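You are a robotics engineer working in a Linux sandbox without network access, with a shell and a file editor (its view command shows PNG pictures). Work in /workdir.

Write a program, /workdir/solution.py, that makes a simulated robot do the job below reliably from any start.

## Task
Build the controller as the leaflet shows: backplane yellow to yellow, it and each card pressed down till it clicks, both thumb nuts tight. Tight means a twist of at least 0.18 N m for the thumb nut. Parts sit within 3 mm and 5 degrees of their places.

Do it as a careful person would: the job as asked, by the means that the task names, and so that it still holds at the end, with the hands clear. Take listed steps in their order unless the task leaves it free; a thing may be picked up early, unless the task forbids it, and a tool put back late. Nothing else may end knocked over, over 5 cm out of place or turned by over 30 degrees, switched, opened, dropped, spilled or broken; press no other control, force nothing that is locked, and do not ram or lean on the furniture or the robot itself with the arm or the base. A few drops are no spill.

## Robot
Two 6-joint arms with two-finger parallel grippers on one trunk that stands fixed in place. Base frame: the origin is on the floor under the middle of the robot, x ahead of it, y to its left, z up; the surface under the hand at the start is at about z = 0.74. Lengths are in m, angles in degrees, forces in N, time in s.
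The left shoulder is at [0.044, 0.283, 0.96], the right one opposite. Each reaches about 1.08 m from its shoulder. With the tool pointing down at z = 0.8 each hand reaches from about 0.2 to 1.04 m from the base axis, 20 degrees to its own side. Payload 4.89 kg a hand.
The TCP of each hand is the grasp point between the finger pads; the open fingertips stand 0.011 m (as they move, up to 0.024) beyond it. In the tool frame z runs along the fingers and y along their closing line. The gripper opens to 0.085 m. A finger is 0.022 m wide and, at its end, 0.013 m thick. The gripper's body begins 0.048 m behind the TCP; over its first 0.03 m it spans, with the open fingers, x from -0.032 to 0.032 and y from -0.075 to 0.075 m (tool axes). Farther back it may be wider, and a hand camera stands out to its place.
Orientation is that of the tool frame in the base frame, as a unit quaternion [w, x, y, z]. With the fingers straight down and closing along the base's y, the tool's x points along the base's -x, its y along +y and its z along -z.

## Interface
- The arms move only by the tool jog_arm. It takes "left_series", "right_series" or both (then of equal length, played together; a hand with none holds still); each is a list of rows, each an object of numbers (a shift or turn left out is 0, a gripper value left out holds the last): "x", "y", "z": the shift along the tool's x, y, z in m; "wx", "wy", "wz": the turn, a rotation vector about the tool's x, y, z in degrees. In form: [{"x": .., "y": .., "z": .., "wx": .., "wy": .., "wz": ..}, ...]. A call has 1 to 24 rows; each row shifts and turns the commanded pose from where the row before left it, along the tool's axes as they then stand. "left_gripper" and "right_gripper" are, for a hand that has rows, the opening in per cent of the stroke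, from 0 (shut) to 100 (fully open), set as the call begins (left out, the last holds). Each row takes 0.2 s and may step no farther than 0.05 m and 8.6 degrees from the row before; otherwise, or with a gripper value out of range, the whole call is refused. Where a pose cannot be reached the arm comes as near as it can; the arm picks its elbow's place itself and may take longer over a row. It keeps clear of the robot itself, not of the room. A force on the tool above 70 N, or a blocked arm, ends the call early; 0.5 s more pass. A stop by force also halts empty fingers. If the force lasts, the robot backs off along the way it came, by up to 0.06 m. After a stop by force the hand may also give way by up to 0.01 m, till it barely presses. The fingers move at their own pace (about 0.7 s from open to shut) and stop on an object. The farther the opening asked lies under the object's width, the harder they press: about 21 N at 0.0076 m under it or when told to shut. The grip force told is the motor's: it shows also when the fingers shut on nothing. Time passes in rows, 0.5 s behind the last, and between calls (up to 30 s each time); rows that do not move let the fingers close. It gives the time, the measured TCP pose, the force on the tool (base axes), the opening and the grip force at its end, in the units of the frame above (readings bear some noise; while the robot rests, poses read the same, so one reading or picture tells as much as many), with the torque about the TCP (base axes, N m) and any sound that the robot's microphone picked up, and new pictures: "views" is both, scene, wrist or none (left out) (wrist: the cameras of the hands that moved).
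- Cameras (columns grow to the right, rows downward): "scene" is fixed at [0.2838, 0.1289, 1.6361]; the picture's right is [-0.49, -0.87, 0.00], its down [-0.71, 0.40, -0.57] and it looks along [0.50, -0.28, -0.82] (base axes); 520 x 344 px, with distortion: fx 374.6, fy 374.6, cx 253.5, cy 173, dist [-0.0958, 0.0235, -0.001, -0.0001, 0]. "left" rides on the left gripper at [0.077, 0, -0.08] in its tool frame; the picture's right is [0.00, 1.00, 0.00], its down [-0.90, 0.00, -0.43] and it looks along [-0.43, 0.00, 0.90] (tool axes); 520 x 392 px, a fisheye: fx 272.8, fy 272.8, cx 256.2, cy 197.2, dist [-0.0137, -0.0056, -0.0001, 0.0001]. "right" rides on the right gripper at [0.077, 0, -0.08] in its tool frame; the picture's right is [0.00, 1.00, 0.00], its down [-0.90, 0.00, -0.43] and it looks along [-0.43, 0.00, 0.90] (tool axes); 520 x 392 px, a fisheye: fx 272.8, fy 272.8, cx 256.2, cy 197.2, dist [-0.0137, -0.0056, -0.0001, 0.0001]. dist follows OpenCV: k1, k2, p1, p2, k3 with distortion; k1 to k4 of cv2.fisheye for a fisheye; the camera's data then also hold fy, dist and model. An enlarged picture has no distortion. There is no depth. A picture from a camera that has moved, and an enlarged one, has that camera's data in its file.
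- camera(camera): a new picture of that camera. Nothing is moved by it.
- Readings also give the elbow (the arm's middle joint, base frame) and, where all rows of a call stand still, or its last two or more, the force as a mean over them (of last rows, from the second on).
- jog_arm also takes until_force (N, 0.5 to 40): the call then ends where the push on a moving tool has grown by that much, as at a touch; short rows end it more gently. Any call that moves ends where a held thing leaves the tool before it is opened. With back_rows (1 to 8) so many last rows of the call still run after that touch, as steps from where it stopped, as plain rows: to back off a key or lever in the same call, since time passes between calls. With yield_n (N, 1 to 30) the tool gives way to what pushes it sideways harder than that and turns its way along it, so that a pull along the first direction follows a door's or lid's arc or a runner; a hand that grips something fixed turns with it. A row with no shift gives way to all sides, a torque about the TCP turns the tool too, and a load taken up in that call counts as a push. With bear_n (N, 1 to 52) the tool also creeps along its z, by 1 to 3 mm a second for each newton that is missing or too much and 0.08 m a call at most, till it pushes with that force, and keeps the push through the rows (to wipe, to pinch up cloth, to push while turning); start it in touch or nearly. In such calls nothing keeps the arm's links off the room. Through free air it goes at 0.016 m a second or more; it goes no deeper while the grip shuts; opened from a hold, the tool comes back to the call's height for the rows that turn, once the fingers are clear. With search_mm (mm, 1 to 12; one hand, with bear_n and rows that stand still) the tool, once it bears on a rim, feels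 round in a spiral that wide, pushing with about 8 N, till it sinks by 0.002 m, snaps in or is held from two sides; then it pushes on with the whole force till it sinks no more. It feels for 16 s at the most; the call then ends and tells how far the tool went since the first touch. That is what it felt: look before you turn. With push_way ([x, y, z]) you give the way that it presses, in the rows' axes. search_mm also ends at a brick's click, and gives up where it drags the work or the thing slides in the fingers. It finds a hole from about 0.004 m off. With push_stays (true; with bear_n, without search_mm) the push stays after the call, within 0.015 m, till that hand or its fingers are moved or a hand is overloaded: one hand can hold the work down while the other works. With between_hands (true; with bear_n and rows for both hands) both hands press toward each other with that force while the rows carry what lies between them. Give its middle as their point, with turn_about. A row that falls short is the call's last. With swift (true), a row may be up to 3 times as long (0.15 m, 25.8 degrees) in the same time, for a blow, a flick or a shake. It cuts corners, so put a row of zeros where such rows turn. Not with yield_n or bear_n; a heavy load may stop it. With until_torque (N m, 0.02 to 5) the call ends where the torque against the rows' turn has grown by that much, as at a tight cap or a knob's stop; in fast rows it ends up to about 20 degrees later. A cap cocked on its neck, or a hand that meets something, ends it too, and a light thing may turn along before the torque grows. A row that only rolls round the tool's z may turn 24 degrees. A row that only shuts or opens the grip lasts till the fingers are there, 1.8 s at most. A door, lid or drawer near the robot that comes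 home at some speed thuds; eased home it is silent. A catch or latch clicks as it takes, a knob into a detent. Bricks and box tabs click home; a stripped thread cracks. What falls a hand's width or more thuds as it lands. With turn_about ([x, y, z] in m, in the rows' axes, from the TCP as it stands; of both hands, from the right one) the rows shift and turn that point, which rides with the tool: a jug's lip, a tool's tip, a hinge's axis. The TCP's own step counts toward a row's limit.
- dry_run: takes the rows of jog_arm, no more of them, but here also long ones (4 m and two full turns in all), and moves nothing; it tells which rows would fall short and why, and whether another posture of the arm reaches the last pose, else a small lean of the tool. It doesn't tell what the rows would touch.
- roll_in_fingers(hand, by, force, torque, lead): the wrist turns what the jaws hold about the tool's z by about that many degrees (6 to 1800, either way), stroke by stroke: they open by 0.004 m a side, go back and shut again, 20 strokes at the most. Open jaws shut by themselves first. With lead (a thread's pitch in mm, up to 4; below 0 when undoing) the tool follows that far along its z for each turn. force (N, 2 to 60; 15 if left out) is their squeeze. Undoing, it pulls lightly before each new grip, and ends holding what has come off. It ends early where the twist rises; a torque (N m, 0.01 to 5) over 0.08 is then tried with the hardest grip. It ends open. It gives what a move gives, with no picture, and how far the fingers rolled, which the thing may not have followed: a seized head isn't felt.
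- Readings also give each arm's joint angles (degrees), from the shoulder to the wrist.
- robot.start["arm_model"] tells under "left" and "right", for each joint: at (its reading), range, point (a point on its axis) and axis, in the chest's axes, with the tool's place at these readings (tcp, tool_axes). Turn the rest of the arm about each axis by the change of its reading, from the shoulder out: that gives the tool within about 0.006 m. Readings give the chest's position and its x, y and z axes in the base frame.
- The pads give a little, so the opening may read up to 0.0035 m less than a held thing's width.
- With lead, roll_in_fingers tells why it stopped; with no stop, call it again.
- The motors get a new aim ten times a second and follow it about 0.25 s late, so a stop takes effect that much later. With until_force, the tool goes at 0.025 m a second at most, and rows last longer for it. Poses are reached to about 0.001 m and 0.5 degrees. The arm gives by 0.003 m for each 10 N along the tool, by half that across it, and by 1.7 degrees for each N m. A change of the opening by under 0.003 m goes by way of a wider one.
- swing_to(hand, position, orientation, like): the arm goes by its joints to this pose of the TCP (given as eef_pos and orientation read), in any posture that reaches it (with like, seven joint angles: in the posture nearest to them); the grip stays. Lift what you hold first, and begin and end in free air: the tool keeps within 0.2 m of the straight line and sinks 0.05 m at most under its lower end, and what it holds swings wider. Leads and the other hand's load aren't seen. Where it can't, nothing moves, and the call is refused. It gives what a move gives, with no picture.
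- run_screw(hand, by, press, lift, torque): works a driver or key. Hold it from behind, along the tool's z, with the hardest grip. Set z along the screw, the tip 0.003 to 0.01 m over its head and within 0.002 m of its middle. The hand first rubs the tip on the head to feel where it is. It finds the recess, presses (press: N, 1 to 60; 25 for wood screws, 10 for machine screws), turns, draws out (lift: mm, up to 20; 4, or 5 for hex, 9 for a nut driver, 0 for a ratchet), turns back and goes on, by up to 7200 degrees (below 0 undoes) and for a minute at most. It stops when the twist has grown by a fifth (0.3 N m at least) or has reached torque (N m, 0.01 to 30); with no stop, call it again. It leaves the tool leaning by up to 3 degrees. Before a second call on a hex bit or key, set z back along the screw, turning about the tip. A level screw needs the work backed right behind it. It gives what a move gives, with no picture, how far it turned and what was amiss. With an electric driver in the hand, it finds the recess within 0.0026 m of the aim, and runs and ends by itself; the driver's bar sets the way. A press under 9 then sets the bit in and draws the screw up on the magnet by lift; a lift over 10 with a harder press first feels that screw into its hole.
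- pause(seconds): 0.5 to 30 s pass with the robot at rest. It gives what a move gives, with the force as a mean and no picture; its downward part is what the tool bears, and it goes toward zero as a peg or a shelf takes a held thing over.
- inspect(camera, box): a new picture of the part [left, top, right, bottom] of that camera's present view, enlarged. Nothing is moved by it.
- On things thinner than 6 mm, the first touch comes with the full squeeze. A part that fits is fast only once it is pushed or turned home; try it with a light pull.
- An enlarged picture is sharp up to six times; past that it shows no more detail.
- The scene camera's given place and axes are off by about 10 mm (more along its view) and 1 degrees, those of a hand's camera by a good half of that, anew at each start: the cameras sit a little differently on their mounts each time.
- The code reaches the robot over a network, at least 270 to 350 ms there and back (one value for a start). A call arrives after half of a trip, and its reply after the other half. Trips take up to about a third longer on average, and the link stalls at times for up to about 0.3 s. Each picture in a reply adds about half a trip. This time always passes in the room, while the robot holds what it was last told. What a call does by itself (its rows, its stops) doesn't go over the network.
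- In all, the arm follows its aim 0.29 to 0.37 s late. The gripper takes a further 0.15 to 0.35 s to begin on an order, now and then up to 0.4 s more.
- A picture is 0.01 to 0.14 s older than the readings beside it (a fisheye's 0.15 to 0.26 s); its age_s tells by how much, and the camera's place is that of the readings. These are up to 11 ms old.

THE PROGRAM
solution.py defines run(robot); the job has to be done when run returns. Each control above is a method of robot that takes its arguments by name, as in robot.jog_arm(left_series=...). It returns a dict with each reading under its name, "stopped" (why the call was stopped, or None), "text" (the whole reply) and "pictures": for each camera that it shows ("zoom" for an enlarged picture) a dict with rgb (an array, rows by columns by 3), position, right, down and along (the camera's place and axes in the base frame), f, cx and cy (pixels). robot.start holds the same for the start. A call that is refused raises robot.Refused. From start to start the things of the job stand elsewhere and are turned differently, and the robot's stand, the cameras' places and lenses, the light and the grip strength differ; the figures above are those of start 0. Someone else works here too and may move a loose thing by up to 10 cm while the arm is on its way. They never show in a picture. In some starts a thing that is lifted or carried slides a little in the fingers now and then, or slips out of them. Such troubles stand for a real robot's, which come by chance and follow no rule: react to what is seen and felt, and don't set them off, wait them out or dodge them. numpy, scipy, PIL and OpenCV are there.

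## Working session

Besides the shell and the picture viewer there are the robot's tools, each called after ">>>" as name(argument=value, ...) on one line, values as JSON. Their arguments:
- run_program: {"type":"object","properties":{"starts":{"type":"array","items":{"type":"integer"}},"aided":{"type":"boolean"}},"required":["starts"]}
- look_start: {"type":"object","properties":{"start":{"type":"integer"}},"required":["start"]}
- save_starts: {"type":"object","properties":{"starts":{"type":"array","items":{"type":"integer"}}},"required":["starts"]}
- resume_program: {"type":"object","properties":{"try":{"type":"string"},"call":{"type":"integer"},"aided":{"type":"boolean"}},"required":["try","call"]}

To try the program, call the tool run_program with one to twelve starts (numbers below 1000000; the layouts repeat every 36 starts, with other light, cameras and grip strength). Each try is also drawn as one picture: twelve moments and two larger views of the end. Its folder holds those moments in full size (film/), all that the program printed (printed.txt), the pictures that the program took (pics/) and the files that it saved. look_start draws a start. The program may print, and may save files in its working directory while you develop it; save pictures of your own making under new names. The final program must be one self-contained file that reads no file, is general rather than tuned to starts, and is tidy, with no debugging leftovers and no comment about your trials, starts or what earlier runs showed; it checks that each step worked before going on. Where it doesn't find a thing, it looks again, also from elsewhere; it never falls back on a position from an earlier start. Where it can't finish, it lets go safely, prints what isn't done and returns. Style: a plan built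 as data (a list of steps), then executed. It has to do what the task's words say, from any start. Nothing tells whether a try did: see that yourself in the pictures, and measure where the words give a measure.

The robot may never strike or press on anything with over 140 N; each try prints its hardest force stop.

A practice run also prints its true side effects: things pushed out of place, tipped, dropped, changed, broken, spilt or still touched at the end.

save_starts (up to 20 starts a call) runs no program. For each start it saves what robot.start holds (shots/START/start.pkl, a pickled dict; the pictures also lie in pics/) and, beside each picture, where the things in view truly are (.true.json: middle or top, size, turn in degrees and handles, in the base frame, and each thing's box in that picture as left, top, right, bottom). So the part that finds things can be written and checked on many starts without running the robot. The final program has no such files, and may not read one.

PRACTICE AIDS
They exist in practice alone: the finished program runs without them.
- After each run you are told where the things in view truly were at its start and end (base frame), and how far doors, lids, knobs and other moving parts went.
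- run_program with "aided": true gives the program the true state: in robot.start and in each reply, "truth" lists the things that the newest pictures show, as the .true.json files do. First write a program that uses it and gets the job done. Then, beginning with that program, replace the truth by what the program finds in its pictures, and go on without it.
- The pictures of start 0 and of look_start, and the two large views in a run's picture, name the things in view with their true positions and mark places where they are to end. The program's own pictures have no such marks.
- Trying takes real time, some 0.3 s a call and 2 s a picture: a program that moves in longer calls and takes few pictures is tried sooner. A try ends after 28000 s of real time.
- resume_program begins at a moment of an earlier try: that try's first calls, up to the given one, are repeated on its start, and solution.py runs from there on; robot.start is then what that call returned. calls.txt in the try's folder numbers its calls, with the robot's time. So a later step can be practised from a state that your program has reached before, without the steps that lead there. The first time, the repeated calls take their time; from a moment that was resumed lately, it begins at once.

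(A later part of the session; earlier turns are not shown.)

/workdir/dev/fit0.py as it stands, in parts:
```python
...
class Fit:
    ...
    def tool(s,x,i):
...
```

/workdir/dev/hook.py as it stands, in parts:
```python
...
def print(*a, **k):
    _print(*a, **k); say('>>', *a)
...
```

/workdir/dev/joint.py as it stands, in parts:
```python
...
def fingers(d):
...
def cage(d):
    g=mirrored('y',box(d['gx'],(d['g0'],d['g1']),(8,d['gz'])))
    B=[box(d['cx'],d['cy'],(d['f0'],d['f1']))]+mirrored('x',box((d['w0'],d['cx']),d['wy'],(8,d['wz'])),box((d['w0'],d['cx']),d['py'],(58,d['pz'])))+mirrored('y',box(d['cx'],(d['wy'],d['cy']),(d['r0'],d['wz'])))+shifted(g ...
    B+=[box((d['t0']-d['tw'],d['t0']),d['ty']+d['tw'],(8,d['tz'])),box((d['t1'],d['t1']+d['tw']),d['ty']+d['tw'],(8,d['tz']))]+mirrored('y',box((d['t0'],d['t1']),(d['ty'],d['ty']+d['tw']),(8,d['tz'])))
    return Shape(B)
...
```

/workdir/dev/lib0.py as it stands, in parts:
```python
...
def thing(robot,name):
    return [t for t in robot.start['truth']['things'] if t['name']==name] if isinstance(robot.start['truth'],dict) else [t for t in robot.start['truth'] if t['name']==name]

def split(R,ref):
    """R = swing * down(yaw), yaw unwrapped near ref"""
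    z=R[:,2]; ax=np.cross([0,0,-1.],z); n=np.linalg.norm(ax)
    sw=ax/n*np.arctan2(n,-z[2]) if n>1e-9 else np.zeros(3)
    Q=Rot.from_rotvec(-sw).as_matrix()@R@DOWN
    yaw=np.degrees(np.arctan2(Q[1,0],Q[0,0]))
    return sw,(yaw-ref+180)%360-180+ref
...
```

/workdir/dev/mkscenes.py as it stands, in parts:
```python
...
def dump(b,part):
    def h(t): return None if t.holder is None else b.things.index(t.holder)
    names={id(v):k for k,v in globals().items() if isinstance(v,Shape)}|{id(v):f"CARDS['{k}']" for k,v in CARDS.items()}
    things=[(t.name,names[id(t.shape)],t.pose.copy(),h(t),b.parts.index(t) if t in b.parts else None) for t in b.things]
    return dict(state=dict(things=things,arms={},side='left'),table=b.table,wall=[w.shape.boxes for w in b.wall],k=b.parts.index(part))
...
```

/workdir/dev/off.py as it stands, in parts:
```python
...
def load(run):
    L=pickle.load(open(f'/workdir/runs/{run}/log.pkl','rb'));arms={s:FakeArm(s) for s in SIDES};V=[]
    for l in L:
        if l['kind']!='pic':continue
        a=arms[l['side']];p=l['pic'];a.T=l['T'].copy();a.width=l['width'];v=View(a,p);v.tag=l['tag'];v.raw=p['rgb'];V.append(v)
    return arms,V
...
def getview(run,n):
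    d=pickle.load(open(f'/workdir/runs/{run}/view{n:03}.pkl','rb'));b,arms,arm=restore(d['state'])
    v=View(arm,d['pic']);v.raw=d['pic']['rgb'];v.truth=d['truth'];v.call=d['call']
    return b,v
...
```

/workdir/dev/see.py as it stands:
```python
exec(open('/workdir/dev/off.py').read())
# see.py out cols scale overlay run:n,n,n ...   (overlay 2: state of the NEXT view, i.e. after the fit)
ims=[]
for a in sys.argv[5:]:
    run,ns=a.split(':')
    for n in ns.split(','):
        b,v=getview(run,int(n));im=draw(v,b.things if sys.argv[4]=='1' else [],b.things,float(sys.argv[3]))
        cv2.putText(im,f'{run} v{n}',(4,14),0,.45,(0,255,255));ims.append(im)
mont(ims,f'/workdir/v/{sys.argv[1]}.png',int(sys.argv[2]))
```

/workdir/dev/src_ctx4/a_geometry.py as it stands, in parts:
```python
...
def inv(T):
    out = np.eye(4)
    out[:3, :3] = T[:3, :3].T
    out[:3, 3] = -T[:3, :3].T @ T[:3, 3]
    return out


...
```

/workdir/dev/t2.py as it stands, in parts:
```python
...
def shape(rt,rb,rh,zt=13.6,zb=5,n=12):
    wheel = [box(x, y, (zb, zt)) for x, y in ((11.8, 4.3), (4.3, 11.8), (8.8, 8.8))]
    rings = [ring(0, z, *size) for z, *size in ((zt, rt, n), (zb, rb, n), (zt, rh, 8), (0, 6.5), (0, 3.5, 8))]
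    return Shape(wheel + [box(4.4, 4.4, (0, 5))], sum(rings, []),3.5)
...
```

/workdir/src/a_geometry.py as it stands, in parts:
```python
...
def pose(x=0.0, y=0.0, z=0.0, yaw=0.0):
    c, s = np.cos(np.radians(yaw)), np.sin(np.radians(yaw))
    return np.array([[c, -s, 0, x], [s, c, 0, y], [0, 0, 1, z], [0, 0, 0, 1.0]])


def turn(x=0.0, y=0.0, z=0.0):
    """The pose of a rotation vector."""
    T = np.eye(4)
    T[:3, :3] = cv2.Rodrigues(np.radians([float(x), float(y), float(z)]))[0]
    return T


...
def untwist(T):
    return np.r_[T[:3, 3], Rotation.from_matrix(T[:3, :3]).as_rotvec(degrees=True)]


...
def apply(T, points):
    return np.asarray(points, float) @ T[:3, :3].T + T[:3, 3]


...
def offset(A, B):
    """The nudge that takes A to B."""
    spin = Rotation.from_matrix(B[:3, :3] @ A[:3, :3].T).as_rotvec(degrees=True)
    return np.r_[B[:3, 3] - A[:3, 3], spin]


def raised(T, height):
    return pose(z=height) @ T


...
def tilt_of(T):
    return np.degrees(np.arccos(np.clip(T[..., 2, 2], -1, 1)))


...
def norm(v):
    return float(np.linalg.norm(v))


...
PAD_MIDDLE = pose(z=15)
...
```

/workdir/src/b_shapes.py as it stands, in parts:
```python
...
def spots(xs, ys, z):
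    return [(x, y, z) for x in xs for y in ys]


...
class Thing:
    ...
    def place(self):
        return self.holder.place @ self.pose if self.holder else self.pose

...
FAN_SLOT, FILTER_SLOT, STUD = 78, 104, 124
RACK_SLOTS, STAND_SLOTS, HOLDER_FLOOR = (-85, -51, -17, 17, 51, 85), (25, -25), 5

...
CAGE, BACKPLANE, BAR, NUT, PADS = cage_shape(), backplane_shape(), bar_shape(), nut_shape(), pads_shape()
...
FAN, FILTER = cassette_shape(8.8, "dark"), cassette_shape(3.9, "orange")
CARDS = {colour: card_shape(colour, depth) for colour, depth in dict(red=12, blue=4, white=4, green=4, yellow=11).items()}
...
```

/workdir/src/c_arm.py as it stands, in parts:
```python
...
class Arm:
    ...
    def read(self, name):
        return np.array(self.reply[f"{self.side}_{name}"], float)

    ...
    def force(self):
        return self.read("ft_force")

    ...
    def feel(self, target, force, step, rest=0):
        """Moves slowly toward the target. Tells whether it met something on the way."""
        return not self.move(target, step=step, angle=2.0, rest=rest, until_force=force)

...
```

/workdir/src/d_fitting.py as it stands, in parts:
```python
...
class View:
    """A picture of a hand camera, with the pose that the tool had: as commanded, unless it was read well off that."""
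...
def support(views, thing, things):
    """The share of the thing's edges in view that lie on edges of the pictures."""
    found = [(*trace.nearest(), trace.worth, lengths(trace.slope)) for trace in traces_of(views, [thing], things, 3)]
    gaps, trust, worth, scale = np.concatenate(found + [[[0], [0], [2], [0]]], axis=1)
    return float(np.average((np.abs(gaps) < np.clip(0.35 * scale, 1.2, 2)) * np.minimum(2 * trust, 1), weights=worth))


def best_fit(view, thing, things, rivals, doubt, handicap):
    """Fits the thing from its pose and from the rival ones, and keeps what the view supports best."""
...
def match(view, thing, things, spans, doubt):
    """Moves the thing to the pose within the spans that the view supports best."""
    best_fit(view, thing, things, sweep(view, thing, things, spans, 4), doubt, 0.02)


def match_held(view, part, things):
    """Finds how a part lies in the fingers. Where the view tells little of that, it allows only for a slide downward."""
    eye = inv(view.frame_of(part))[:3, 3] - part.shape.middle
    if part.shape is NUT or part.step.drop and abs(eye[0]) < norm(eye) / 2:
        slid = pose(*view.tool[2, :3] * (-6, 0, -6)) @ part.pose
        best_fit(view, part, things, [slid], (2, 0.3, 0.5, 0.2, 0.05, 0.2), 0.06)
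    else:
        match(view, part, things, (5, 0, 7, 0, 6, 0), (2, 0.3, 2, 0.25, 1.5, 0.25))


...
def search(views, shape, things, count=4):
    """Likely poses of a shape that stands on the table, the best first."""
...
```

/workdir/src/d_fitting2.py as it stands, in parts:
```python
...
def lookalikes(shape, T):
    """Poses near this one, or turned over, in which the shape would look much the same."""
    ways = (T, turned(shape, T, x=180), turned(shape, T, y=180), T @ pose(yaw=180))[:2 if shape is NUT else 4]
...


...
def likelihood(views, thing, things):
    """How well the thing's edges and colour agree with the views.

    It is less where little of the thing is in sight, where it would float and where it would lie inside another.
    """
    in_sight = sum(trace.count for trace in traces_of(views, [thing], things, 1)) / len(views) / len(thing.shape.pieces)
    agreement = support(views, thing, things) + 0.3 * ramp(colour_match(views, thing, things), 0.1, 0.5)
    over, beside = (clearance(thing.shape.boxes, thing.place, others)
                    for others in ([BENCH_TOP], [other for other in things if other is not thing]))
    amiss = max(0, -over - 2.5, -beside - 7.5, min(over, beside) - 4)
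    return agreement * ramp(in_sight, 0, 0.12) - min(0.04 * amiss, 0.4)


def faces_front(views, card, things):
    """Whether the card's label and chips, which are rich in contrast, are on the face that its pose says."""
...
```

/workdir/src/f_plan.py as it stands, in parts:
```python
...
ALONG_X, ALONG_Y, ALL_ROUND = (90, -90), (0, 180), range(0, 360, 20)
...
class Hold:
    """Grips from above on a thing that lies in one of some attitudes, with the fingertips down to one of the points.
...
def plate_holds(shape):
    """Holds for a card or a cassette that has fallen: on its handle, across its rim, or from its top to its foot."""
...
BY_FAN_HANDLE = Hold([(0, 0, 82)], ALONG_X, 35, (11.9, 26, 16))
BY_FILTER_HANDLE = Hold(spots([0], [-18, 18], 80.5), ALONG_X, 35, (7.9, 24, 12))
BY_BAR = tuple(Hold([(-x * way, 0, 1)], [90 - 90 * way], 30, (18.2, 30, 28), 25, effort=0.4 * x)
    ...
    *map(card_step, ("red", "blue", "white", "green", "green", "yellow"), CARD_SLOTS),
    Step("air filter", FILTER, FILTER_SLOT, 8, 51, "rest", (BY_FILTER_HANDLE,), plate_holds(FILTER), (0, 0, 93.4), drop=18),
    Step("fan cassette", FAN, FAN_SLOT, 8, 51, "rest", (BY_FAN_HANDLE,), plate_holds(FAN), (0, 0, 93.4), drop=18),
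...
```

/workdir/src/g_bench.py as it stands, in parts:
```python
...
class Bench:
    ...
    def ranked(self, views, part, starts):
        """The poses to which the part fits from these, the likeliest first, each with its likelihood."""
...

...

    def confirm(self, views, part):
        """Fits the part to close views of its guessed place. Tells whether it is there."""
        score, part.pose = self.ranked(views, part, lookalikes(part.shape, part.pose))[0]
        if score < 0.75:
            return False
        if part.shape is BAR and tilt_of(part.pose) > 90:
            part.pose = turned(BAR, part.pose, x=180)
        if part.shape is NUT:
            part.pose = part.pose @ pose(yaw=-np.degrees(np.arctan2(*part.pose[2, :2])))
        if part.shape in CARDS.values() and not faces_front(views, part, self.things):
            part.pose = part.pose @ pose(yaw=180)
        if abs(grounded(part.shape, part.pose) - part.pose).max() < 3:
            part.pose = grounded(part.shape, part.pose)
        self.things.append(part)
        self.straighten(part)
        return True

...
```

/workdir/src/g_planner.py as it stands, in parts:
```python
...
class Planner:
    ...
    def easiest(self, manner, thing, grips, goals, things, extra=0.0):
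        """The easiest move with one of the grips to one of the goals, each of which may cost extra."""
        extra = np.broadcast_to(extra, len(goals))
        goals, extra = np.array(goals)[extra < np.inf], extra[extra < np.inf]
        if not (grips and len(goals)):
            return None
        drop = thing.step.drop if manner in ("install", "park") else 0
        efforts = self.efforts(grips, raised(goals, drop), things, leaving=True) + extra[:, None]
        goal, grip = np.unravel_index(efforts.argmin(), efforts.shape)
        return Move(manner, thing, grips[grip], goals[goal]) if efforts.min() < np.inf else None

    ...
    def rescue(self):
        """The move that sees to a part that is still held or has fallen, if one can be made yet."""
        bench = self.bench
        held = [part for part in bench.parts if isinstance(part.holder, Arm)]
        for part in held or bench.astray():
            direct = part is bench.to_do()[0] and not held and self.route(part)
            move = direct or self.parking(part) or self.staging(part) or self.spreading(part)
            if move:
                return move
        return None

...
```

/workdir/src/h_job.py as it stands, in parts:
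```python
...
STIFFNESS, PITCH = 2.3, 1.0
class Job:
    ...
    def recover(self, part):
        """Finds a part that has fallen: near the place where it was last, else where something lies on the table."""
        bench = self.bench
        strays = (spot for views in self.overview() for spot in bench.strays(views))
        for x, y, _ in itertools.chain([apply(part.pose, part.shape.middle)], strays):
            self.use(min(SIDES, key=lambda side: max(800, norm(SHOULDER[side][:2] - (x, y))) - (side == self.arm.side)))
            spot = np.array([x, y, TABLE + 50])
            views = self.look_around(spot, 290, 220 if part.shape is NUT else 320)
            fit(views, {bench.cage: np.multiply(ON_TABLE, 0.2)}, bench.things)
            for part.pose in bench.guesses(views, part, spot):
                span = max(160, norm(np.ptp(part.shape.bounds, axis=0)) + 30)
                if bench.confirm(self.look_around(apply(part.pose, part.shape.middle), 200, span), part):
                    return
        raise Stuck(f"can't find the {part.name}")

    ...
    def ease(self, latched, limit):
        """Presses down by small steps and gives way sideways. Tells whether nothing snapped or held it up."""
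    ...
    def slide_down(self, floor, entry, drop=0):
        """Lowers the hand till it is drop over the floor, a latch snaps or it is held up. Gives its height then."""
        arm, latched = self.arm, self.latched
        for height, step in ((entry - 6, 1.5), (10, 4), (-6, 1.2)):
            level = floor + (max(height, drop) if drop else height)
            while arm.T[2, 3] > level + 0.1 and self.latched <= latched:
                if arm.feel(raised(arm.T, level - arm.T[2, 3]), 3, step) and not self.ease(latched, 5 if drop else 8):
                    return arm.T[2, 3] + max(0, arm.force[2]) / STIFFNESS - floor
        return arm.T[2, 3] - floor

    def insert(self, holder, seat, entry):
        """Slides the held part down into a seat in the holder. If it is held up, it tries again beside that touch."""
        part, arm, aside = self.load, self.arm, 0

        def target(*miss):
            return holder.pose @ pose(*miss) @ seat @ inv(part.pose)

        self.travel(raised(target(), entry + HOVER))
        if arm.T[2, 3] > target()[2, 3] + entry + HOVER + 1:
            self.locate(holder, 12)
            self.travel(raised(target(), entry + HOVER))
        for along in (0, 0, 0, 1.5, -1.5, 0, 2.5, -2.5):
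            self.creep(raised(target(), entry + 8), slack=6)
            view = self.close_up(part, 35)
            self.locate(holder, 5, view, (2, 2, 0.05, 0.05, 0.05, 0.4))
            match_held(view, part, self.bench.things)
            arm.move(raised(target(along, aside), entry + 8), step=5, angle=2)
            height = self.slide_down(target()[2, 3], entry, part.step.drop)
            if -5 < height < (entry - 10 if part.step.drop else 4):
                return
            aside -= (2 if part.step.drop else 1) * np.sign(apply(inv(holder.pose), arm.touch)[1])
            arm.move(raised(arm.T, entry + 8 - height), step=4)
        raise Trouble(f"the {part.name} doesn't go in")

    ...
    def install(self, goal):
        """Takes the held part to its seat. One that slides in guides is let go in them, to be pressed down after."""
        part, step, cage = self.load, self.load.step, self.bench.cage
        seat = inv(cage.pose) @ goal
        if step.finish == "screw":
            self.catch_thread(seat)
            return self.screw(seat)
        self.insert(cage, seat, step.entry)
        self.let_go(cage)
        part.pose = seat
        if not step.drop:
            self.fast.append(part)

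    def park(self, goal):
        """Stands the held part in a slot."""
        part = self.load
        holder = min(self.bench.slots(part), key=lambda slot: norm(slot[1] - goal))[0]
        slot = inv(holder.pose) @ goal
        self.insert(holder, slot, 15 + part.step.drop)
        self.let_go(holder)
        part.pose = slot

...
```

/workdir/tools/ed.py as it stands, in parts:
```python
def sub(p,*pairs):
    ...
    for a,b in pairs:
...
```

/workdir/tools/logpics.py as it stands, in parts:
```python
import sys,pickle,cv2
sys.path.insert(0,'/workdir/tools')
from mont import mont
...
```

```bash
cd /workdir && cat > dev/held2.py <<'E'
"""held2.py i n : in-hand fit variants, on whole insertions (chained over retries), plates by faces and nuts"""
exec(open('/workdir/dev/off.py').read())
import re
def chains(prefixes):
    for f in sorted(glob.glob('/workdir/runs/0[2-9][0-9]_*/log.txt')):
        r=f.split('/')[-2];cur=None
        if r[:3] not in prefixes: continue
        for l in list(open(f))+['] == x']:
            if '] == ' in l:
                if cur: yield r,cur
                cur=[] if re.search(r'== install .* w (8|12|27) ',l) else None
            m=re.search(r'v(\d+)\]\s+fit (.*?) HELD',l)
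            if m and cur is not None: cur.append(int(m.group(1)))
def truth_of(v,t):
    c=apply(t.place,t.shape.middle);C=[x for x in v.truth if t.name.split()[0] in x['name'] and 'rack' not in x['name']]
    if not C: return np.full(3,np.nan),np.nan
    x=min(C,key=lambda x:norm(np.array(x['centre'])*1000-c));return c-np.array(x['centre'])*1000,x['tilt']
exec(open('/workdir/dev/held_var2.py').read())
if __name__=='__main__':
    R=[];kinds=sys.argv[3].split(',')
    for r,ns in list(chains(('029','030','032')))[int(sys.argv[1])::int(sys.argv[2])]:
        P={}
        for k,n in enumerate(ns[:4]):
            b,v=getview(r,n);part=next(t for t in b.things if isinstance(t.holder,Arm))
            if not any(x in part.name for x in kinds): break
            match(v,b.cage,b.things,(5,5,0,0,0,5/3),(2,2,.05,.05,.05,.4));ec=truth_of(v,b.cage)[0]-offset(v.arm.T,v.tool)[:3];Rm=b.cage.pose[:3,:3];res={}
            P0=P.setdefault('0',part.pose.copy())
            for name,f in VAR.items():
                part.pose=P.get(name,P0);f(v,part,b.things,k);P[name]=part.pose;e,tilt=truth_of(v,part)
                res[name]=np.r_[e@Rm,untwist(inv(P0)@part.pose)[3:],support([v],part,b.things)]
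            R.append((r,n,k,part.name,ec@Rm,res,tilt))
    pickle.dump(R,open(f'/workdir/dev/held{sys.argv[1]}.pkl','wb'))
E
cat > dev/held_var2.py <<'E'
def rot(v,part,things,k,angles,rd,h):
    slid=pose(*v.tool[2,:3]*(-6,0,-6))
    rivals=[s@PAD_MIDDLE@turn(y=a)@inv(PAD_MIDDLE)@part.pose for s in (np.eye(4),slid) for a in angles][1:]
    best_fit(v,part,things,rivals,(2,.3,.5,.2,rd,.2),h)
VAR={'prior':lambda *a:None,'old':lambda v,p,t,k:match(v,p,t,(5,0,7,0,6,0),(2,.3,2,.25,1.5,.25)),
 'new':lambda v,p,t,k:match_held(v,p,t),
 'r3':lambda *a:rot(*a,(0,3,-3),.05,.06),'r3f':lambda *a:rot(*a,(0,3,-3),.5,.06),'f':lambda *a:rot(*a,(0,),1,.06)}
E
cat > dev/held_sum2.py <<'E'
import pickle,numpy as np,sys
np.set_printoptions(suppress=True,precision=1,linewidth=200)
R=sum((pickle.load(open(f'/workdir/dev/held{i}.pkl','rb')) for i in (0,1)),[])
for kind in ('card','filter','fan','nut'):
  for retry in (0,1):
    S=[r for r in R if kind in r[3] and bool(r[2])==retry and not np.isnan(r[4]).any() and not np.isnan(r[5]['prior']).any()]
    if not S: continue
    print(kind,'retry' if retry else 'first',len(S))
    for k in S[0][5]:
        M=np.array([np.r_[r[5][k][:2]-r[4][:2],r[5][k][2],abs(np.linalg.norm(r[5][k][3:5]))-r[6]] for r in S]);A=np.abs(M)
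        print(f'   {k:6} rms',np.sqrt((M**2).mean(0)).round(2).tolist(),'max',A.max(0).round(1).tolist())
E
export OMP_NUM_THREADS=1; (python3 dev/held2.py 0 2 card,filter,fan & python3 dev/held2.py 1 2 card,filter,fan; wait); python3 dev/held_sum2.py
```

```text
card first 187
   prior  rms [0.69, 1.26, 1.45, 0.83] max [2.1, 4.5, 6.7, 2.0]
   old    rms [0.62, 1.25, 1.26, 0.81] max [2.0, 5.6, 7.5, 5.1]
   new    rms [0.63, 0.98, 1.12, 0.75] max [1.8, 4.7, 5.2, 2.0]
   r3     rms [0.63, 1.22, 1.18, 0.89] max [1.8, 6.8, 7.6, 3.0]
   r3f    rms [0.63, 1.23, 1.18, 0.91] max [1.8, 6.8, 7.6, 3.3]
   f      rms [0.63, 0.97, 1.06, 0.66] max [1.8, 4.6, 5.3, 1.9]
card retry 13
   prior  rms [0.67, 1.94, 1.26, 1.98] max [1.2, 4.7, 2.1, 4.0]
   old    rms [0.51, 4.7, 1.66, 0.65] max [0.9, 9.0, 3.8, 1.5]
   new    rms [0.54, 1.43, 1.03, 1.82] max [1.1, 3.1, 2.0, 3.8]
   r3     rms [0.55, 2.06, 1.01, 1.64] max [1.1, 4.4, 2.0, 3.8]
   r3f    rms [0.55, 1.84, 1.01, 1.6] max [1.1, 3.1, 1.9, 3.8]
   f      rms [0.55, 1.42, 0.93, 1.52] max [1.1, 3.1, 1.8, 3.5]
filter first 26
   prior  rms [0.44, 1.18, 1.35, 1.21] max [0.8, 2.3, 4.7, 5.0]
   old    rms [0.43, 1.47, 2.11, 1.11] max [0.8, 3.4, 7.2, 3.2]
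   new    rms [0.44, 1.01, 0.98, 1.17] max [0.8, 2.3, 2.7, 5.0]
   r3     rms [0.44, 1.0, 1.55, 0.78] max [0.8, 2.4, 6.4, 3.0]
   r3f    rms [0.44, 0.99, 1.6, 0.96] max [0.8, 2.4, 6.4, 3.0]
   f      rms [0.44, 0.92, 0.98, 1.18] max [0.8, 1.9, 2.7, 4.8]
filter retry 14
   prior  rms [0.51, 1.42, 1.7, 2.35] max [0.8, 2.3, 4.6, 5.0]
   old    rms [0.55, 2.4, 2.11, 1.25] max [1.0, 4.5, 4.7, 2.6]
   new    rms [0.54, 0.98, 2.24, 2.25] max [1.0, 2.1, 7.3, 5.0]
   r3     rms [0.57, 1.1, 2.17, 1.61] max [1.0, 1.8, 5.6, 3.0]
   r3f    rms [0.58, 0.87, 2.24, 1.68] max [1.0, 1.7, 5.6, 2.8]
   f      rms [0.54, 0.76, 2.3, 1.87] max [1.0, 1.8, 7.5, 4.5]
fan first 26
   prior  rms [0.44, 0.96, 1.03, 0.55] max [0.9, 2.4, 2.8, 1.0]
   old    rms [0.41, 0.81, 0.79, 0.55] max [1.1, 1.7, 1.9, 1.3]
   new    rms [0.4, 0.76, 0.89, 0.48] max [1.0, 1.6, 2.2, 0.9]
   r3     rms [0.4, 0.76, 0.89, 0.48] max [1.0, 1.6, 2.2, 0.9]
   r3f    rms [0.4, 0.8, 0.9, 0.49] max [1.0, 1.7, 2.3, 0.9]
   f      rms [0.4, 0.77, 0.91, 0.48] max [1.0, 1.7, 2.3, 1.0]
fan retry 2
   prior  rms [0.37, 1.33, 1.51, 0.71] max [0.5, 1.8, 2.0, 1.0]
   old    rms [0.39, 0.2, 0.28, 0.4] max [0.5, 0.2, 0.4, 0.5]
   new    rms [0.38, 0.37, 1.07, 0.59] max [0.5, 0.5, 1.5, 0.8]
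   r3     rms [0.38, 0.37, 1.07, 0.59] max [0.5, 0.5, 1.5, 0.8]
   r3f    rms [0.38, 0.48, 1.09, 0.49] max [0.5, 0.7, 1.5, 0.6]
   f      rms [0.38, 0.52, 1.07, 0.4] max [0.5, 0.7, 1.5, 0.5]
```

```bash
cd /workdir && export OMP_NUM_THREADS=1; (python3 dev/held2.py 0 2 nut & python3 dev/held2.py 1 2 nut; wait); python3 dev/held_sum2.py; python3 dev/see.py a 4 0.9 1 032_start190:71,72,73,108 032_start184:94,95,96,97
```

```text
nut first 52
   prior  rms [0.71, 1.08, 0.9, 0.75] max [1.7, 3.4, 3.6, 1.0]
   old    rms [0.58, 0.78, 1.26, 0.75] max [1.3, 1.8, 2.6, 2.6]
   new    rms [0.58, 0.96, 0.89, 0.74] max [1.6, 3.3, 3.6, 1.0]
   r3     rms [0.6, 0.97, 0.9, 0.78] max [1.9, 3.3, 3.6, 2.0]
   r3f    rms [0.6, 0.98, 0.9, 0.71] max [1.9, 3.3, 3.7, 1.9]
   f      rms [0.61, 0.99, 0.89, 0.53] max [1.8, 3.3, 3.5, 0.9]
nut retry 15
   prior  rms [0.61, 1.26, 1.02, 0.86] max [1.7, 3.3, 2.4, 3.0]
   old    rms [0.56, 0.88, 1.13, 0.91] max [1.1, 1.7, 2.8, 2.2]
   new    rms [0.55, 1.06, 2.88, 0.84] max [1.0, 2.1, 6.3, 3.0]
   r3     rms [0.44, 2.05, 0.77, 1.59] max [0.7, 4.7, 2.0, 3.0]
   r3f    rms [0.44, 2.05, 0.78, 1.58] max [0.8, 4.6, 2.0, 3.0]
   f      rms [0.57, 1.07, 2.86, 0.84] max [1.0, 2.3, 6.2, 2.8]
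```

View /workdir/v/a.png

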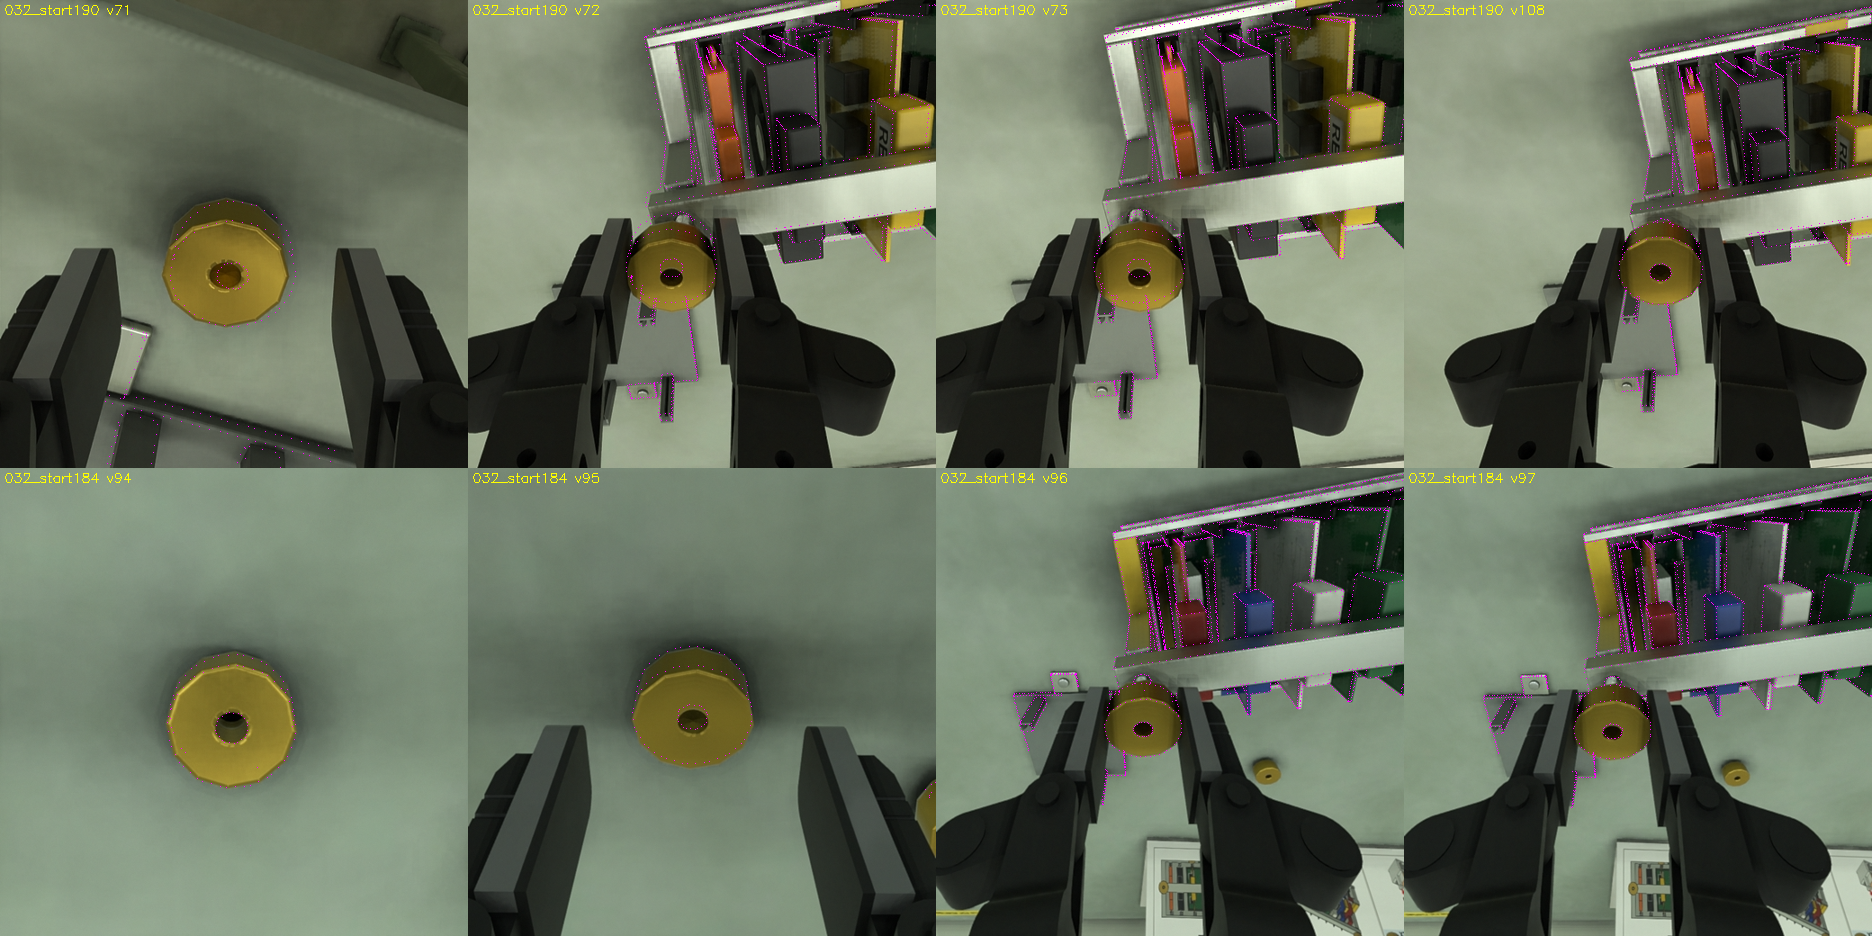

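```bash
cd /workdir && cat > dev/held_var2.py <<'E'
def riv(v,part,things,k,xs,rd,h,zd=.5):
    slid=pose(*v.tool[2,:3]*(-6,0,-6))
    rivals=[s@part.pose for s in [slid]+[pose(x) for x in xs]]
    best_fit(v,part,things,rivals,(2,.3,zd,.2,rd,.2),h)
VAR={'prior':lambda *a:None,'f':lambda *a:riv(*a,(),1,.06),
 'x3':lambda *a:riv(*a,(3,-3),1,.06),'x3r':lambda *a:riv(*a,(3,-3),.3,.06),'x3h':lambda *a:riv(*a,(3,-3),1,.03),'x3z':lambda *a:riv(*a,(3,-3),1,.06,1)}
E
export OMP_NUM_THREADS=1; (python3 dev/held2.py 0 2 nut,card,filter,fan & python3 dev/held2.py 1 2 nut,card,filter,fan; wait); python3 dev/held_sum2.py
```

```text
Still running in the background as job /tmp/bash_jobs.1000/b70ca2f68acd (pid 3368).
```

```bash
cat /tmp/bash_jobs.1000/b70ca2f68acd/stdout
```

```text
card first 187
   prior  rms [0.69, 1.26, 1.45, 0.83] max [2.1, 4.5, 6.7, 2.0]
   f      rms [0.63, 0.97, 1.06, 0.66] max [1.8, 4.6, 5.3, 1.9]
   x3     rms [0.63, 0.92, 1.0, 0.66] max [1.8, 2.7, 3.7, 1.9]
   x3r    rms [0.63, 0.89, 1.01, 0.73] max [1.8, 2.8, 3.8, 2.0]
   x3h    rms [0.63, 0.94, 1.09, 0.66] max [1.8, 2.7, 6.0, 1.9]
   x3z    rms [0.63, 0.87, 1.09, 0.65] max [1.8, 3.2, 6.9, 1.9]
card retry 13
   prior  rms [0.67, 1.94, 1.26, 1.98] max [1.2, 4.7, 2.1, 4.0]
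   f      rms [0.55, 1.42, 0.93, 1.52] max [1.1, 3.1, 1.8, 3.5]
   x3     rms [0.55, 1.52, 1.1, 1.5] max [1.1, 3.1, 2.2, 3.5]
   x3r    rms [0.56, 1.53, 1.02, 1.81] max [1.1, 3.1, 2.0, 3.8]
   x3h    rms [0.55, 1.56, 1.1, 1.5] max [1.1, 3.1, 2.2, 3.5]
   x3z    rms [0.54, 1.43, 0.75, 1.53] max [1.0, 3.4, 1.5, 3.5]
filter first 26
   prior  rms [0.44, 1.18, 1.35, 1.21] max [0.8, 2.3, 4.7, 5.0]
   f      rms [0.44, 0.92, 0.98, 1.18] max [0.8, 1.9, 2.7, 4.8]
   x3     rms [0.44, 0.92, 0.98, 1.18] max [0.8, 1.9, 2.7, 4.8]
   x3r    rms [0.44, 1.0, 0.98, 1.17] max [0.8, 2.2, 2.7, 5.0]
   x3h    rms [0.44, 0.92, 0.98, 1.18] max [0.8, 2.0, 2.7, 4.8]
   x3z    rms [0.44, 1.04, 1.01, 1.17] max [0.9, 2.3, 2.5, 4.9]
filter retry 14
   prior  rms [0.51, 1.42, 1.7, 2.35] max [0.8, 2.3, 4.6, 5.0]
   f      rms [0.54, 0.76, 2.3, 1.87] max [1.0, 1.8, 7.5, 4.5]
   x3     rms [0.54, 0.76, 2.3, 1.87] max [1.0, 1.8, 7.5, 4.5]
   x3r    rms [0.54, 0.92, 2.26, 2.21] max [1.0, 2.0, 7.3, 4.9]
   x3h    rms [0.54, 0.84, 2.34, 1.94] max [1.0, 1.8, 7.5, 4.5]
   x3z    rms [0.54, 0.77, 2.3, 1.96] max [1.0, 1.8, 7.5, 4.6]
fan first 26
   prior  rms [0.44, 0.96, 1.03, 0.55] max [0.9, 2.4, 2.8, 1.0]
   f      rms [0.4, 0.77, 0.91, 0.48] max [1.0, 1.7, 2.3, 1.0]
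   x3     rms [0.4, 0.77, 0.91, 0.48] max [1.0, 1.7, 2.3, 1.0]
   x3r    rms [0.4, 0.82, 0.88, 0.48] max [1.0, 1.9, 2.2, 0.9]
   x3h    rms [0.4, 0.78, 0.91, 0.49] max [1.0, 1.7, 2.3, 1.0]
   x3z    rms [0.41, 0.78, 0.76, 0.49] max [1.1, 1.6, 2.0, 1.0]
fan retry 2
   prior  rms [0.37, 1.33, 1.51, 0.71] max [0.5, 1.8, 2.0, 1.0]
   f      rms [0.38, 0.52, 1.07, 0.4] max [0.5, 0.7, 1.5, 0.5]
   x3     rms [0.38, 0.52, 1.07, 0.4] max [0.5, 0.7, 1.5, 0.5]
   x3r    rms [0.38, 0.4, 1.08, 0.53] max [0.5, 0.6, 1.5, 0.7]
   x3h    rms [0.38, 0.52, 1.07, 0.4] max [0.5, 0.7, 1.5, 0.5]
   x3z    rms [0.4, 0.21, 0.24, 0.58] max [0.5, 0.3, 0.3, 0.8]
nut first 52
   prior  rms [0.71, 1.08, 0.9, 0.75] max [1.7, 3.4, 3.6, 1.0]
   f      rms [0.61, 0.99, 0.89, 0.53] max [1.8, 3.3, 3.5, 0.9]
   x3     rms [0.61, 0.88, 0.9, 0.53] max [1.8, 2.5, 3.5, 0.9]
   x3r    rms [0.59, 0.85, 0.9, 0.71] max [1.6, 2.5, 3.6, 1.0]
   x3h    rms [0.61, 0.89, 0.9, 0.54] max [1.8, 2.5, 3.5, 0.9]
   x3z    rms [0.54, 0.72, 0.9, 0.6] max [1.3, 2.2, 2.2, 1.0]
nut retry 15
   prior  rms [0.61, 1.26, 1.02, 0.86] max [1.7, 3.3, 2.4, 3.0]
   f      rms [0.57, 1.07, 2.86, 0.84] max [1.0, 2.3, 6.2, 2.8]
   x3     rms [0.65, 0.93, 0.8, 0.86] max [1.3, 2.3, 2.1, 2.8]
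   x3r    rms [0.63, 0.88, 0.8, 0.84] max [1.2, 2.1, 2.0, 3.0]
   x3h    rms [0.64, 0.91, 0.77, 0.85] max [1.3, 2.3, 2.0, 2.8]
   x3z    rms [0.58, 0.78, 0.85, 0.83] max [1.2, 1.6, 1.8, 3.0]
```

```bash
cd /workdir && python3 - <<'E'
import sys; sys.path.insert(0,'/workdir/tools')
from ed import *
sub('src/d_fitting.py',
('''    """Finds how a part lies in the fingers. Where the view tells little of that, it allows only for a slide downward."""''',
 '''    """Finds how a part lies in the fingers. Where the view tells little of that, only a few slides are tried."""'''),
("""        slid = pose(*view.tool[2, :3] * (-6, 0, -6)) @ part.pose
        best_fit(view, part, things, [slid], (2, 0.3, 0.5, 0.2, 0.05, 0.2), 0.06)""",
"""        slides = pose(*view.tool[2, :3] * (-6, 0, -6)), pose(x=3), pose(x=-3)
        best_fit(view, part, things, [slide @ part.pose for slide in slides], (2, 0.3, 0.7, 0.2, 1, 0.2), 0.06)"""))
sub('src/d_fitting2.py',
("""    in_sight = sum(""","""    middles = [apply(other.place, other.shape.middle) for other in things if other.step and other is not thing]
    if any(norm(middle - apply(thing.place, thing.shape.middle)) < 8 for middle in middles):
        return 0
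    in_sight = sum("""),
("""    It is less where little of the thing is in sight, where it would float and where it would lie inside another.""",
"""    It is less where little of the thing is in sight and where it would float or lie inside another thing.
    It is none in the place of another part."""))
sub('src/b_shapes.py',
("RACK_SLOTS, STAND_SLOTS, HOLDER_FLOOR = (-85, -51, -17, 17, 51, 85), (25, -25), 5",
 "RACK_SLOTS, STAND_SLOTS = (-85, -51, -17, 17, 51, 85), (25, -25)\nHOLDER_FLOOR, HOLDER_ENTRY, HOLDER_DROP = 5, 32, 13"))
sub('src/f_plan.py',
("BY_FILTER_HANDLE = Hold(spots([0], [-18, 18], 80.5), ALONG_X, 35, (7.9, 24, 12))","BY_FILTER_HANDLE = Hold([(0, 0, 80.5)], ALONG_X, 35, (7.9, 24, 12))"),
("plate_holds(FILTER), (0, 0, 93.4), drop=18)","plate_holds(FILTER), (0, 0, 93.4), drop=29)"))
sub('src/g_planner.py',
("""        drop = thing.step.drop if manner in ("install", "park") else 0
""","""        drop = thing.step.drop if manner == "install" else HOLDER_DROP if manner == "park" else 0
"""))
sub('src/h_job.py',
("""        arm, latched = self.arm, self.latched
        for height, step in ((entry - 6, 1.5), (10, 4), (-6, 1.2)):
            level = floor + (max(height, drop) if drop else height)
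            while arm.T[2, 3] > level + 0.1 and self.latched <= latched:
                if arm.feel(raised(arm.T, level - arm.T[2, 3]), 3, step) and not self.ease(latched, 5 if drop else 8):
                    return arm.T[2, 3] + max(0, arm.force[2]) / STIFFNESS - floor
        return arm.T[2, 3] - floor
""","""        arm, latched, free = self.arm, self.latched, True
        for height, step in ((entry - 6, 1.5), (10, 4), (-6, 1.2)):
            level = floor + (max(height, drop) if drop else height)
            while free and arm.T[2, 3] > level + 0.1 and self.latched <= latched:
                free = not arm.feel(raised(arm.T, level - arm.T[2, 3]), 3, step) or self.ease(latched, 5 if drop else 8)
        return arm.T[2, 3] + max(0, arm.force[2]) / STIFFNESS - floor
"""),
("def insert(self, holder, seat, entry):","def insert(self, holder, seat, entry, drop=0):"),
("""entry, part.step.drop)
            if -5 < height < (entry - 10 if part.step.drop else 4):
                return
            aside -= (2 if part.step.drop else 1) *""","""entry, drop)
            if -5 < height < (drop + 8 if drop else 4):
                return
            aside -= (2 if drop else 1) *"""),
("self.insert(cage, seat, step.entry)","self.insert(cage, seat, step.entry, step.drop)"),
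("self.insert(holder, slot, 15 + part.step.drop)","self.insert(holder, slot, HOLDER_ENTRY, HOLDER_DROP)"),
("""        bench = self.bench
        strays = (spot""","""        bench, last = self.bench, part.pose
        strays = (spot"""),
("[apply(part.pose, part.shape.middle)], strays)","[apply(last, part.shape.middle)], strays)"),
("part.shape.middle), 200, span), part):","part.shape.middle), 200, span), part, last):"))
sub('src/g_bench.py',
('''    def confirm(self, views, part):
        """Fits the part to close views of its guessed place. Tells whether it is there."""''',
'''    def confirm(self, views, part, last):
        """Fits the part to close views of its guessed place. Tells whether it is there.

        A cassette looks the same from both sides, so it is taken to have turned the shorter way from its last pose.
        """'''),
("""        if part.shape in CARDS.values() and not faces_front(views, part, self.things):
            part.pose = part.pose @ pose(yaw=180)
""","""        if part.step.drop and not (faces_front(views, part, self.things) if part.shape in CARDS.values()
                                   else np.sum(part.pose[:3, :2] * last[:3, :2]) > 0):
            part.pose = part.pose @ pose(yaw=180)
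"""))
E
cat dev/plan_all.py; export OMP_NUM_THREADS=1; (timeout 550 python3 dev/plan_all.py "list(range(0,36,2))" > /tmp/p0.txt & timeout 550 python3 dev/plan_all.py "list(range(1,36,2))" > /tmp/p1.txt; wait); sort -n /tmp/p0.txt /tmp/p1.txt | cut -c1-250
```

```text
exec(open('/workdir/dev/off.py').read())
import os
def prepared(n):
    b=bench_of(n);f=f'/workdir/dev/map{n}.pkl'
    if os.path.exists(f):
        m=pickle.load(open(f,'rb'));b.table=m['table'];b.wall=[Thing('wall',Shape([x for x in w if x[0,0]<1167],spacing=400),pose(z=TABLE)) for w in m['wall']]
    else:
        x,y=b.rack.pose[:2,3];b.table=(BENCH[...,0]>x-150)&(BENCH[...,1]<y+280)&(BENCH[...,1]>y-900)
        b.wall=[Thing('wall',Shape([box((x+290+k,x+600),(-400,150),(0,t)) for k,t in ((-4,50),(25,130),(70,270))],spacing=400),pose(z=TABLE))];b.table&=heights(b.wall)==0
    return b
def desc(m):
    T=m.thing.place@m.grip.grasp;lean=round(180-tilt_of(T))
    return f"{m.grip.side[0]}{lean or ''}"
def simulate(n,b=None):
    b=b or prepared(n);p=Planner(b);t0=time.time();out=[];was=[];im=None
    for k in range(30):
        if not b.to_do(): break
        m=p.rescue() or p.next_move()
        if not m: out.append('NONE '+b.to_do()[0].name);break
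        t=m.thing
        if m.manner=='install':
            if im is None: im=mapim(b,n,was)
            out.append(desc(m));t.pose,t.holder=m.goal,None;t.hand_to(b.cage)
            if t.step.top:
                if not p.usable([Hold([t.step.top], ALONG_X + ALONG_Y, 35, (0, 0, 0), 25)],[t.place],b.others(t)): out[-1]+='!'
            continue
        old=t.place.copy();pl=((m.goal-old)@m.grip.grasp)[:2,3];was.append(block(t));d=pl if m.manner=='rake' else (m.goal-t.place)[:2,3]
        out.append(f"[{m.manner} {t.name.split()[-1]} {desc(m)} {d.round()}{' turn %d'%wrap(yaw_of(m.goal)-yaw_of(t.place)) if m.manner=='drag' else ''}]")
        t.pose,t.holder=m.goal.copy(),None
        if m.manner=='rake': t.pose=pose(*pl*(1-5/norm(pl)))@old
        if m.manner=='park': b.straighten(t)
    print(n,' '.join(out),f'{time.time()-t0:.0f}s',flush=True);cv2.imwrite(f'/tmp/p{n:02}.png',mapim(b,n,was) if im is None else im)
if __name__=='__main__':
    for n in eval(sys.argv[1]): simulate(n)
0 [lay nut l25 [-190. -161.]] [lay nut l5 [-49. 210.]] r r r20 r r l l r r r r l 17s
1 [lay nut l5 [-71. 147.]] [lay nut l30 [-313.  -20.]] r l l r r5 l15 r15 r r r25 l r 13s
2 [lay bar r [  21. -442.]] [drag cage r [-120.  -80.] turn 50] [lay nut l15 [  15. -241.]] [lay nut l10 [-176. -120.]] r r30 l25 r15 l20 l20 l20 r10 r10 r r r 158s
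3 [drag cage r [-20.   0.] turn 0] [lay nut l5 [-219.    8.]] [lay nut l5 [-137. -242.]] r r5 r10 r r r5 r r r r r r 15s
4 [lay nut r15 [-130.  -58.]] [lay nut r25 [ -97. -159.]] r r r10 r r r r r r r r r 16s
5 [lay nut l [-297.   30.]] r l l r r l r5 r r r r r 9s
6 r r r r r r r r r r r r 10s
7 [drag cage r [-60.   0.] turn 0] r l l5 r r l20 r15 r r l15 r r 15s
8 [lay bar r [ 148. -360.]] [drag cage r [-100.  -40.] turn 0] [lay nut l [ -99. -341.]] r r r20 r r r10 r5 r r r r r 44s
9 [lay bar r8 [ -90. -388.]] [lay nut l [-86. -28.]] r r5 r10 r r r5 r5 r10 r10 r r r 11s
10 [drag cage r [-60.   0.] turn 0] [rake bar r30 [-45. -18.]] [lay bar r11 [-129.  -85.]] [lay nut l10 [-234.  -69.]] r l l l5 l5 l5 l10 r10 r10 r l r 37s
11 [lay nut l [-197.   31.]] r r l r r r r r r r r r 9s
12 [lay bar r11 [ -84. -495.]] [lay nut r31 [ -88. -265.]] r r10 r20 r r r15 r10 r10 r10 r r r 16s
13 [lay bar r11 [-246. -226.]] r l l r r5 l15 r15 r r r l r 12s
14 [rake bar r20 [-60.  -8.]] [lay bar r [-115. -382.]] r r r10 r r r5 r r r r r r 22s
15 [lay nut r15 [-119. -363.]] r l l r r5 l15 r15 r r r l r 10s
16 [lay nut l5 [-64. 186.]] r r l r r r r r r r l r 18s
17 [lay bar r [ -91. -500.]] [lay nut l5 [-241. -245.]] r r l10 r r r10 r5 r r r r r 12s
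18 [lay nut l [-145. -323.]] [lay nut l31 [-168.  157.]] r r15 l15 r5 l10 l5 l r r l5 r l 29s
19 [drag cage l [-20.   0.] turn 0] [lay nut r17 [  32. -701.]] r l l l l5 l5 l10 r10 r10 r30 l r 10s
20 [lay nut r [  74. -457.]] [lay nut r [ 115. -329.]] [drag cage r [-40.   0.] turn 0] [rake bar r30 [-90. -73.]] r l5 l5 r5 r5 l20 r15 r10 r10 r5 r r 43s
21 [drag cage r [-20.   0.] turn 0] [lay nut l20 [-94. 207.]] [lay nut r15 [-216. -378.]] r r r10 r r r5 r r r r l r 18s
22 r r l r r r r r r r l r 9s
23 [drag cage l [-20.   0.] turn 0] [lay nut l35 [-314. -307.]] r l l l l l l5 r r r l r 21s
24 [lay nut r10 [-119.   42.]] r r r10 r r r r r r r r r 14s
25 [lay bar r8 [ -97. -330.]] [lay nut l5 [  -8. -280.]] r r l5 r l l l r r r r l 23s
26 [lay nut l10 [-232.   61.]] [lay nut l25 [-272. -191.]] r r r r r r r r r r r r 16s
27 r r r r r r r r r r l r 8s
28 r l l r r l l5 r r r r r 8s
29 [lay nut l [-209.  140.]] r r l r r r r r r r l r 15s
30 [lay nut r [   9. -489.]] [drag cage r [-80.   0.] turn 0] [rake bar r35 [-131.  -16.]] r r10 l15 r r r15 r10 r10 r10 r r [lay nut l41 [-321.  -47.]] r 55s
31 [lay backplane r [37.  0.]] [lay bar r8 [-142. -541.]] r r r10 r r r5 r r r r r r 17s
32 [lay backplane r [ 45. -76.]] [lay bar r12 [-194. -642.]] [lay nut l [-183.   86.]] r r r r r r r r r r r r 19s
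33 [lay nut l35 [-135.  333.]] r l l5 r r5 r20 r15 r r r l r 15s
35 [drag cage r [  0. -80.] turn 0] [lay bar r19 [-174.   61.]] [lay nut l [-103. -319.]] r r r20 r r r10 r5 r r r r r 36s
```

```bash
cd /workdir && cat > dev/conf.py <<'E'
"""conf.py i n [filter]: replays every confirm of the logs with the present code"""
exec(open('/workdir/dev/off.py').read())
import re
def cases():
    for f in sorted(glob.glob('/workdir/runs/0[2-9][0-9]_*/log.txt')):
        r=f.split('/')[-2]
        if r[:3]<'029': continue
        for l in open(f):
            m=re.search(r'v(\d+)\]   confirm (.*?) (True|False) \[(.*?)\] yaw (\S+) tilt (\d+)',l)
            if m: yield r,int(m.group(1)),m.group(2),m.group(3),np.array(m.group(4).split(),float),float(m.group(5)),float(m.group(6))
def views_of(r,ns):
    b,v=getview(r,ns[-1]);V=[];truth=[]
    for n in ns:
        d=pickle.load(open(f'/workdir/runs/{r}/view{n:03}.pkl','rb'));v.arm.T=d['state']['arms'][v.arm.side][0];w=View(v.arm,d['pic']);w.raw=d['pic']['rgb'];V.append(w);truth+=d['truth'] or []
    return b,V,truth
if __name__=='__main__':
  for r,n,name,ok,p,yaw,tilt in [c for c in cases() if len(sys.argv)<4 or sys.argv[3] in c[2]][int(sys.argv[1])::int(sys.argv[2])]:
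    b,V,truth=views_of(r,range(n-4,n+1));part=next(t for t in b.parts if t.name==name and t not in b.things)
    if part.shape is not NUT: continue
    best=[]
    for a in range(0,360,45 if 10<tilt<170 else 360):
        T=pose(*p,a)@turn(x=tilt);best+=b.ranked(V,part,lookalikes(NUT,T))
    best.sort(key=lambda e:-e[0]);c=apply(best[0][1],NUT.middle)
    t=min([t for t in truth if 'nut' in t['name']],key=lambda t:norm(np.array(t['centre'])*1000-c),default=None)
    other=[e for e in best if e[1][:3,2]@best[0][1][:3,2]<0]
    print(r,n,ok,f'best {best[0][0]:.2f} t{tilt_of(best[0][1]):.0f} z{c[2]:.1f}',other and f'other {other[0][0]:.2f} z{apply(other[0][1],NUT.middle)[2]:.1f}',t and f"true t{t['tilt']} e{norm(np.array(t['centre'])*1000-c):.1f}",flush=True)
E
export OMP_NUM_THREADS=1; (timeout 550 python3 dev/conf.py 0 2 nut > /tmp/p0.txt & timeout 550 python3 dev/conf.py 1 2 nut > /tmp/p1.txt; wait); sort -V /tmp/p0.txt /tmp/p1.txt
```

```text
029_start15 17 True best 0.75 t177 z746.4 other 0.69 z741.5 true t180 e2.0
029_start15 28 True best 0.96 t91 z754.0 other 0.83 z753.9 true t90 e1.2
029_start17 29 True best 1.03 t1 z744.7 other 0.80 z749.6 true t0 e2.6
029_start19 20 True best 0.99 t3 z747.1 other 0.75 z751.8 true t0 e0.8
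029_start25 20 False best 0.71 t79 z752.7 other 0.69 z755.6 true t180 e8.2
029_start25 34 True best 0.99 t3 z742.8 other 0.96 z746.6 true t180 e4.2
029_start26 102 True best 0.84 t4 z742.7 other 0.81 z746.1 true t180 e4.7
029_start29 17 True best 0.87 t5 z747.5 other 0.70 z749.7 true t0 e0.9
029_start33 33 True best 0.98 t3 z744.8 other 0.78 z749.7 true t0 e2.3
030_start146 76 False best 0.71 t113 z855.2 other 0.69 z853.2 true t0 e181.2
030_start146 81 False best 0.74 t102 z842.7 other 0.69 z847.6 true t0 e174.3
030_start146 95 False best 0.54 t120 z779.8 other 0.44 z776.6 true t0 e241.8
030_start146 105 False best 0.44 t83 z751.7 other 0.41 z751.7 true t0 e272.9
030_start146 110 False best 0.43 t135 z749.8 other 0.37 z753.1 true t0 e253.2
030_start146 120 False best 0.51 t117 z777.0 other 0.48 z781.7 true t0 e245.7
030_start146 125 False best 0.54 t139 z858.5 other 0.48 z853.7 true t0 e279.5
030_start146 140 False best 0.55 t121 z778.2 other 0.39 z774.4 true t0 e245.9
030_start146 150 False best 0.72 t120 z757.0 other 0.61 z754.0 true t0 e263.2
030_start146 155 False best 0.48 t137 z860.2 other 0.37 z855.1 true t0 e277.2
030_start146 160 False best 0.46 t37 z779.0 other 0.42 z777.6 true t0 e248.1
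030_start169 75 True best 1.02 t91 z779.8 other 0.94 z790.5 true t84 e23.0
030_start175 73 True best 0.98 t2 z746.4 other 0.74 z751.1 true t0 e1.4
032_start183 73 True best 1.05 t4 z746.9 other 0.82 z751.4 true t0 e0.7
032_start190 92 True best 1.03 t6 z746.7 other 0.77 z751.5 true t0 e1.1
032_start190 104 True best 0.95 t87 z754.0 other 0.69 z751.9 true t90 e0.4
```

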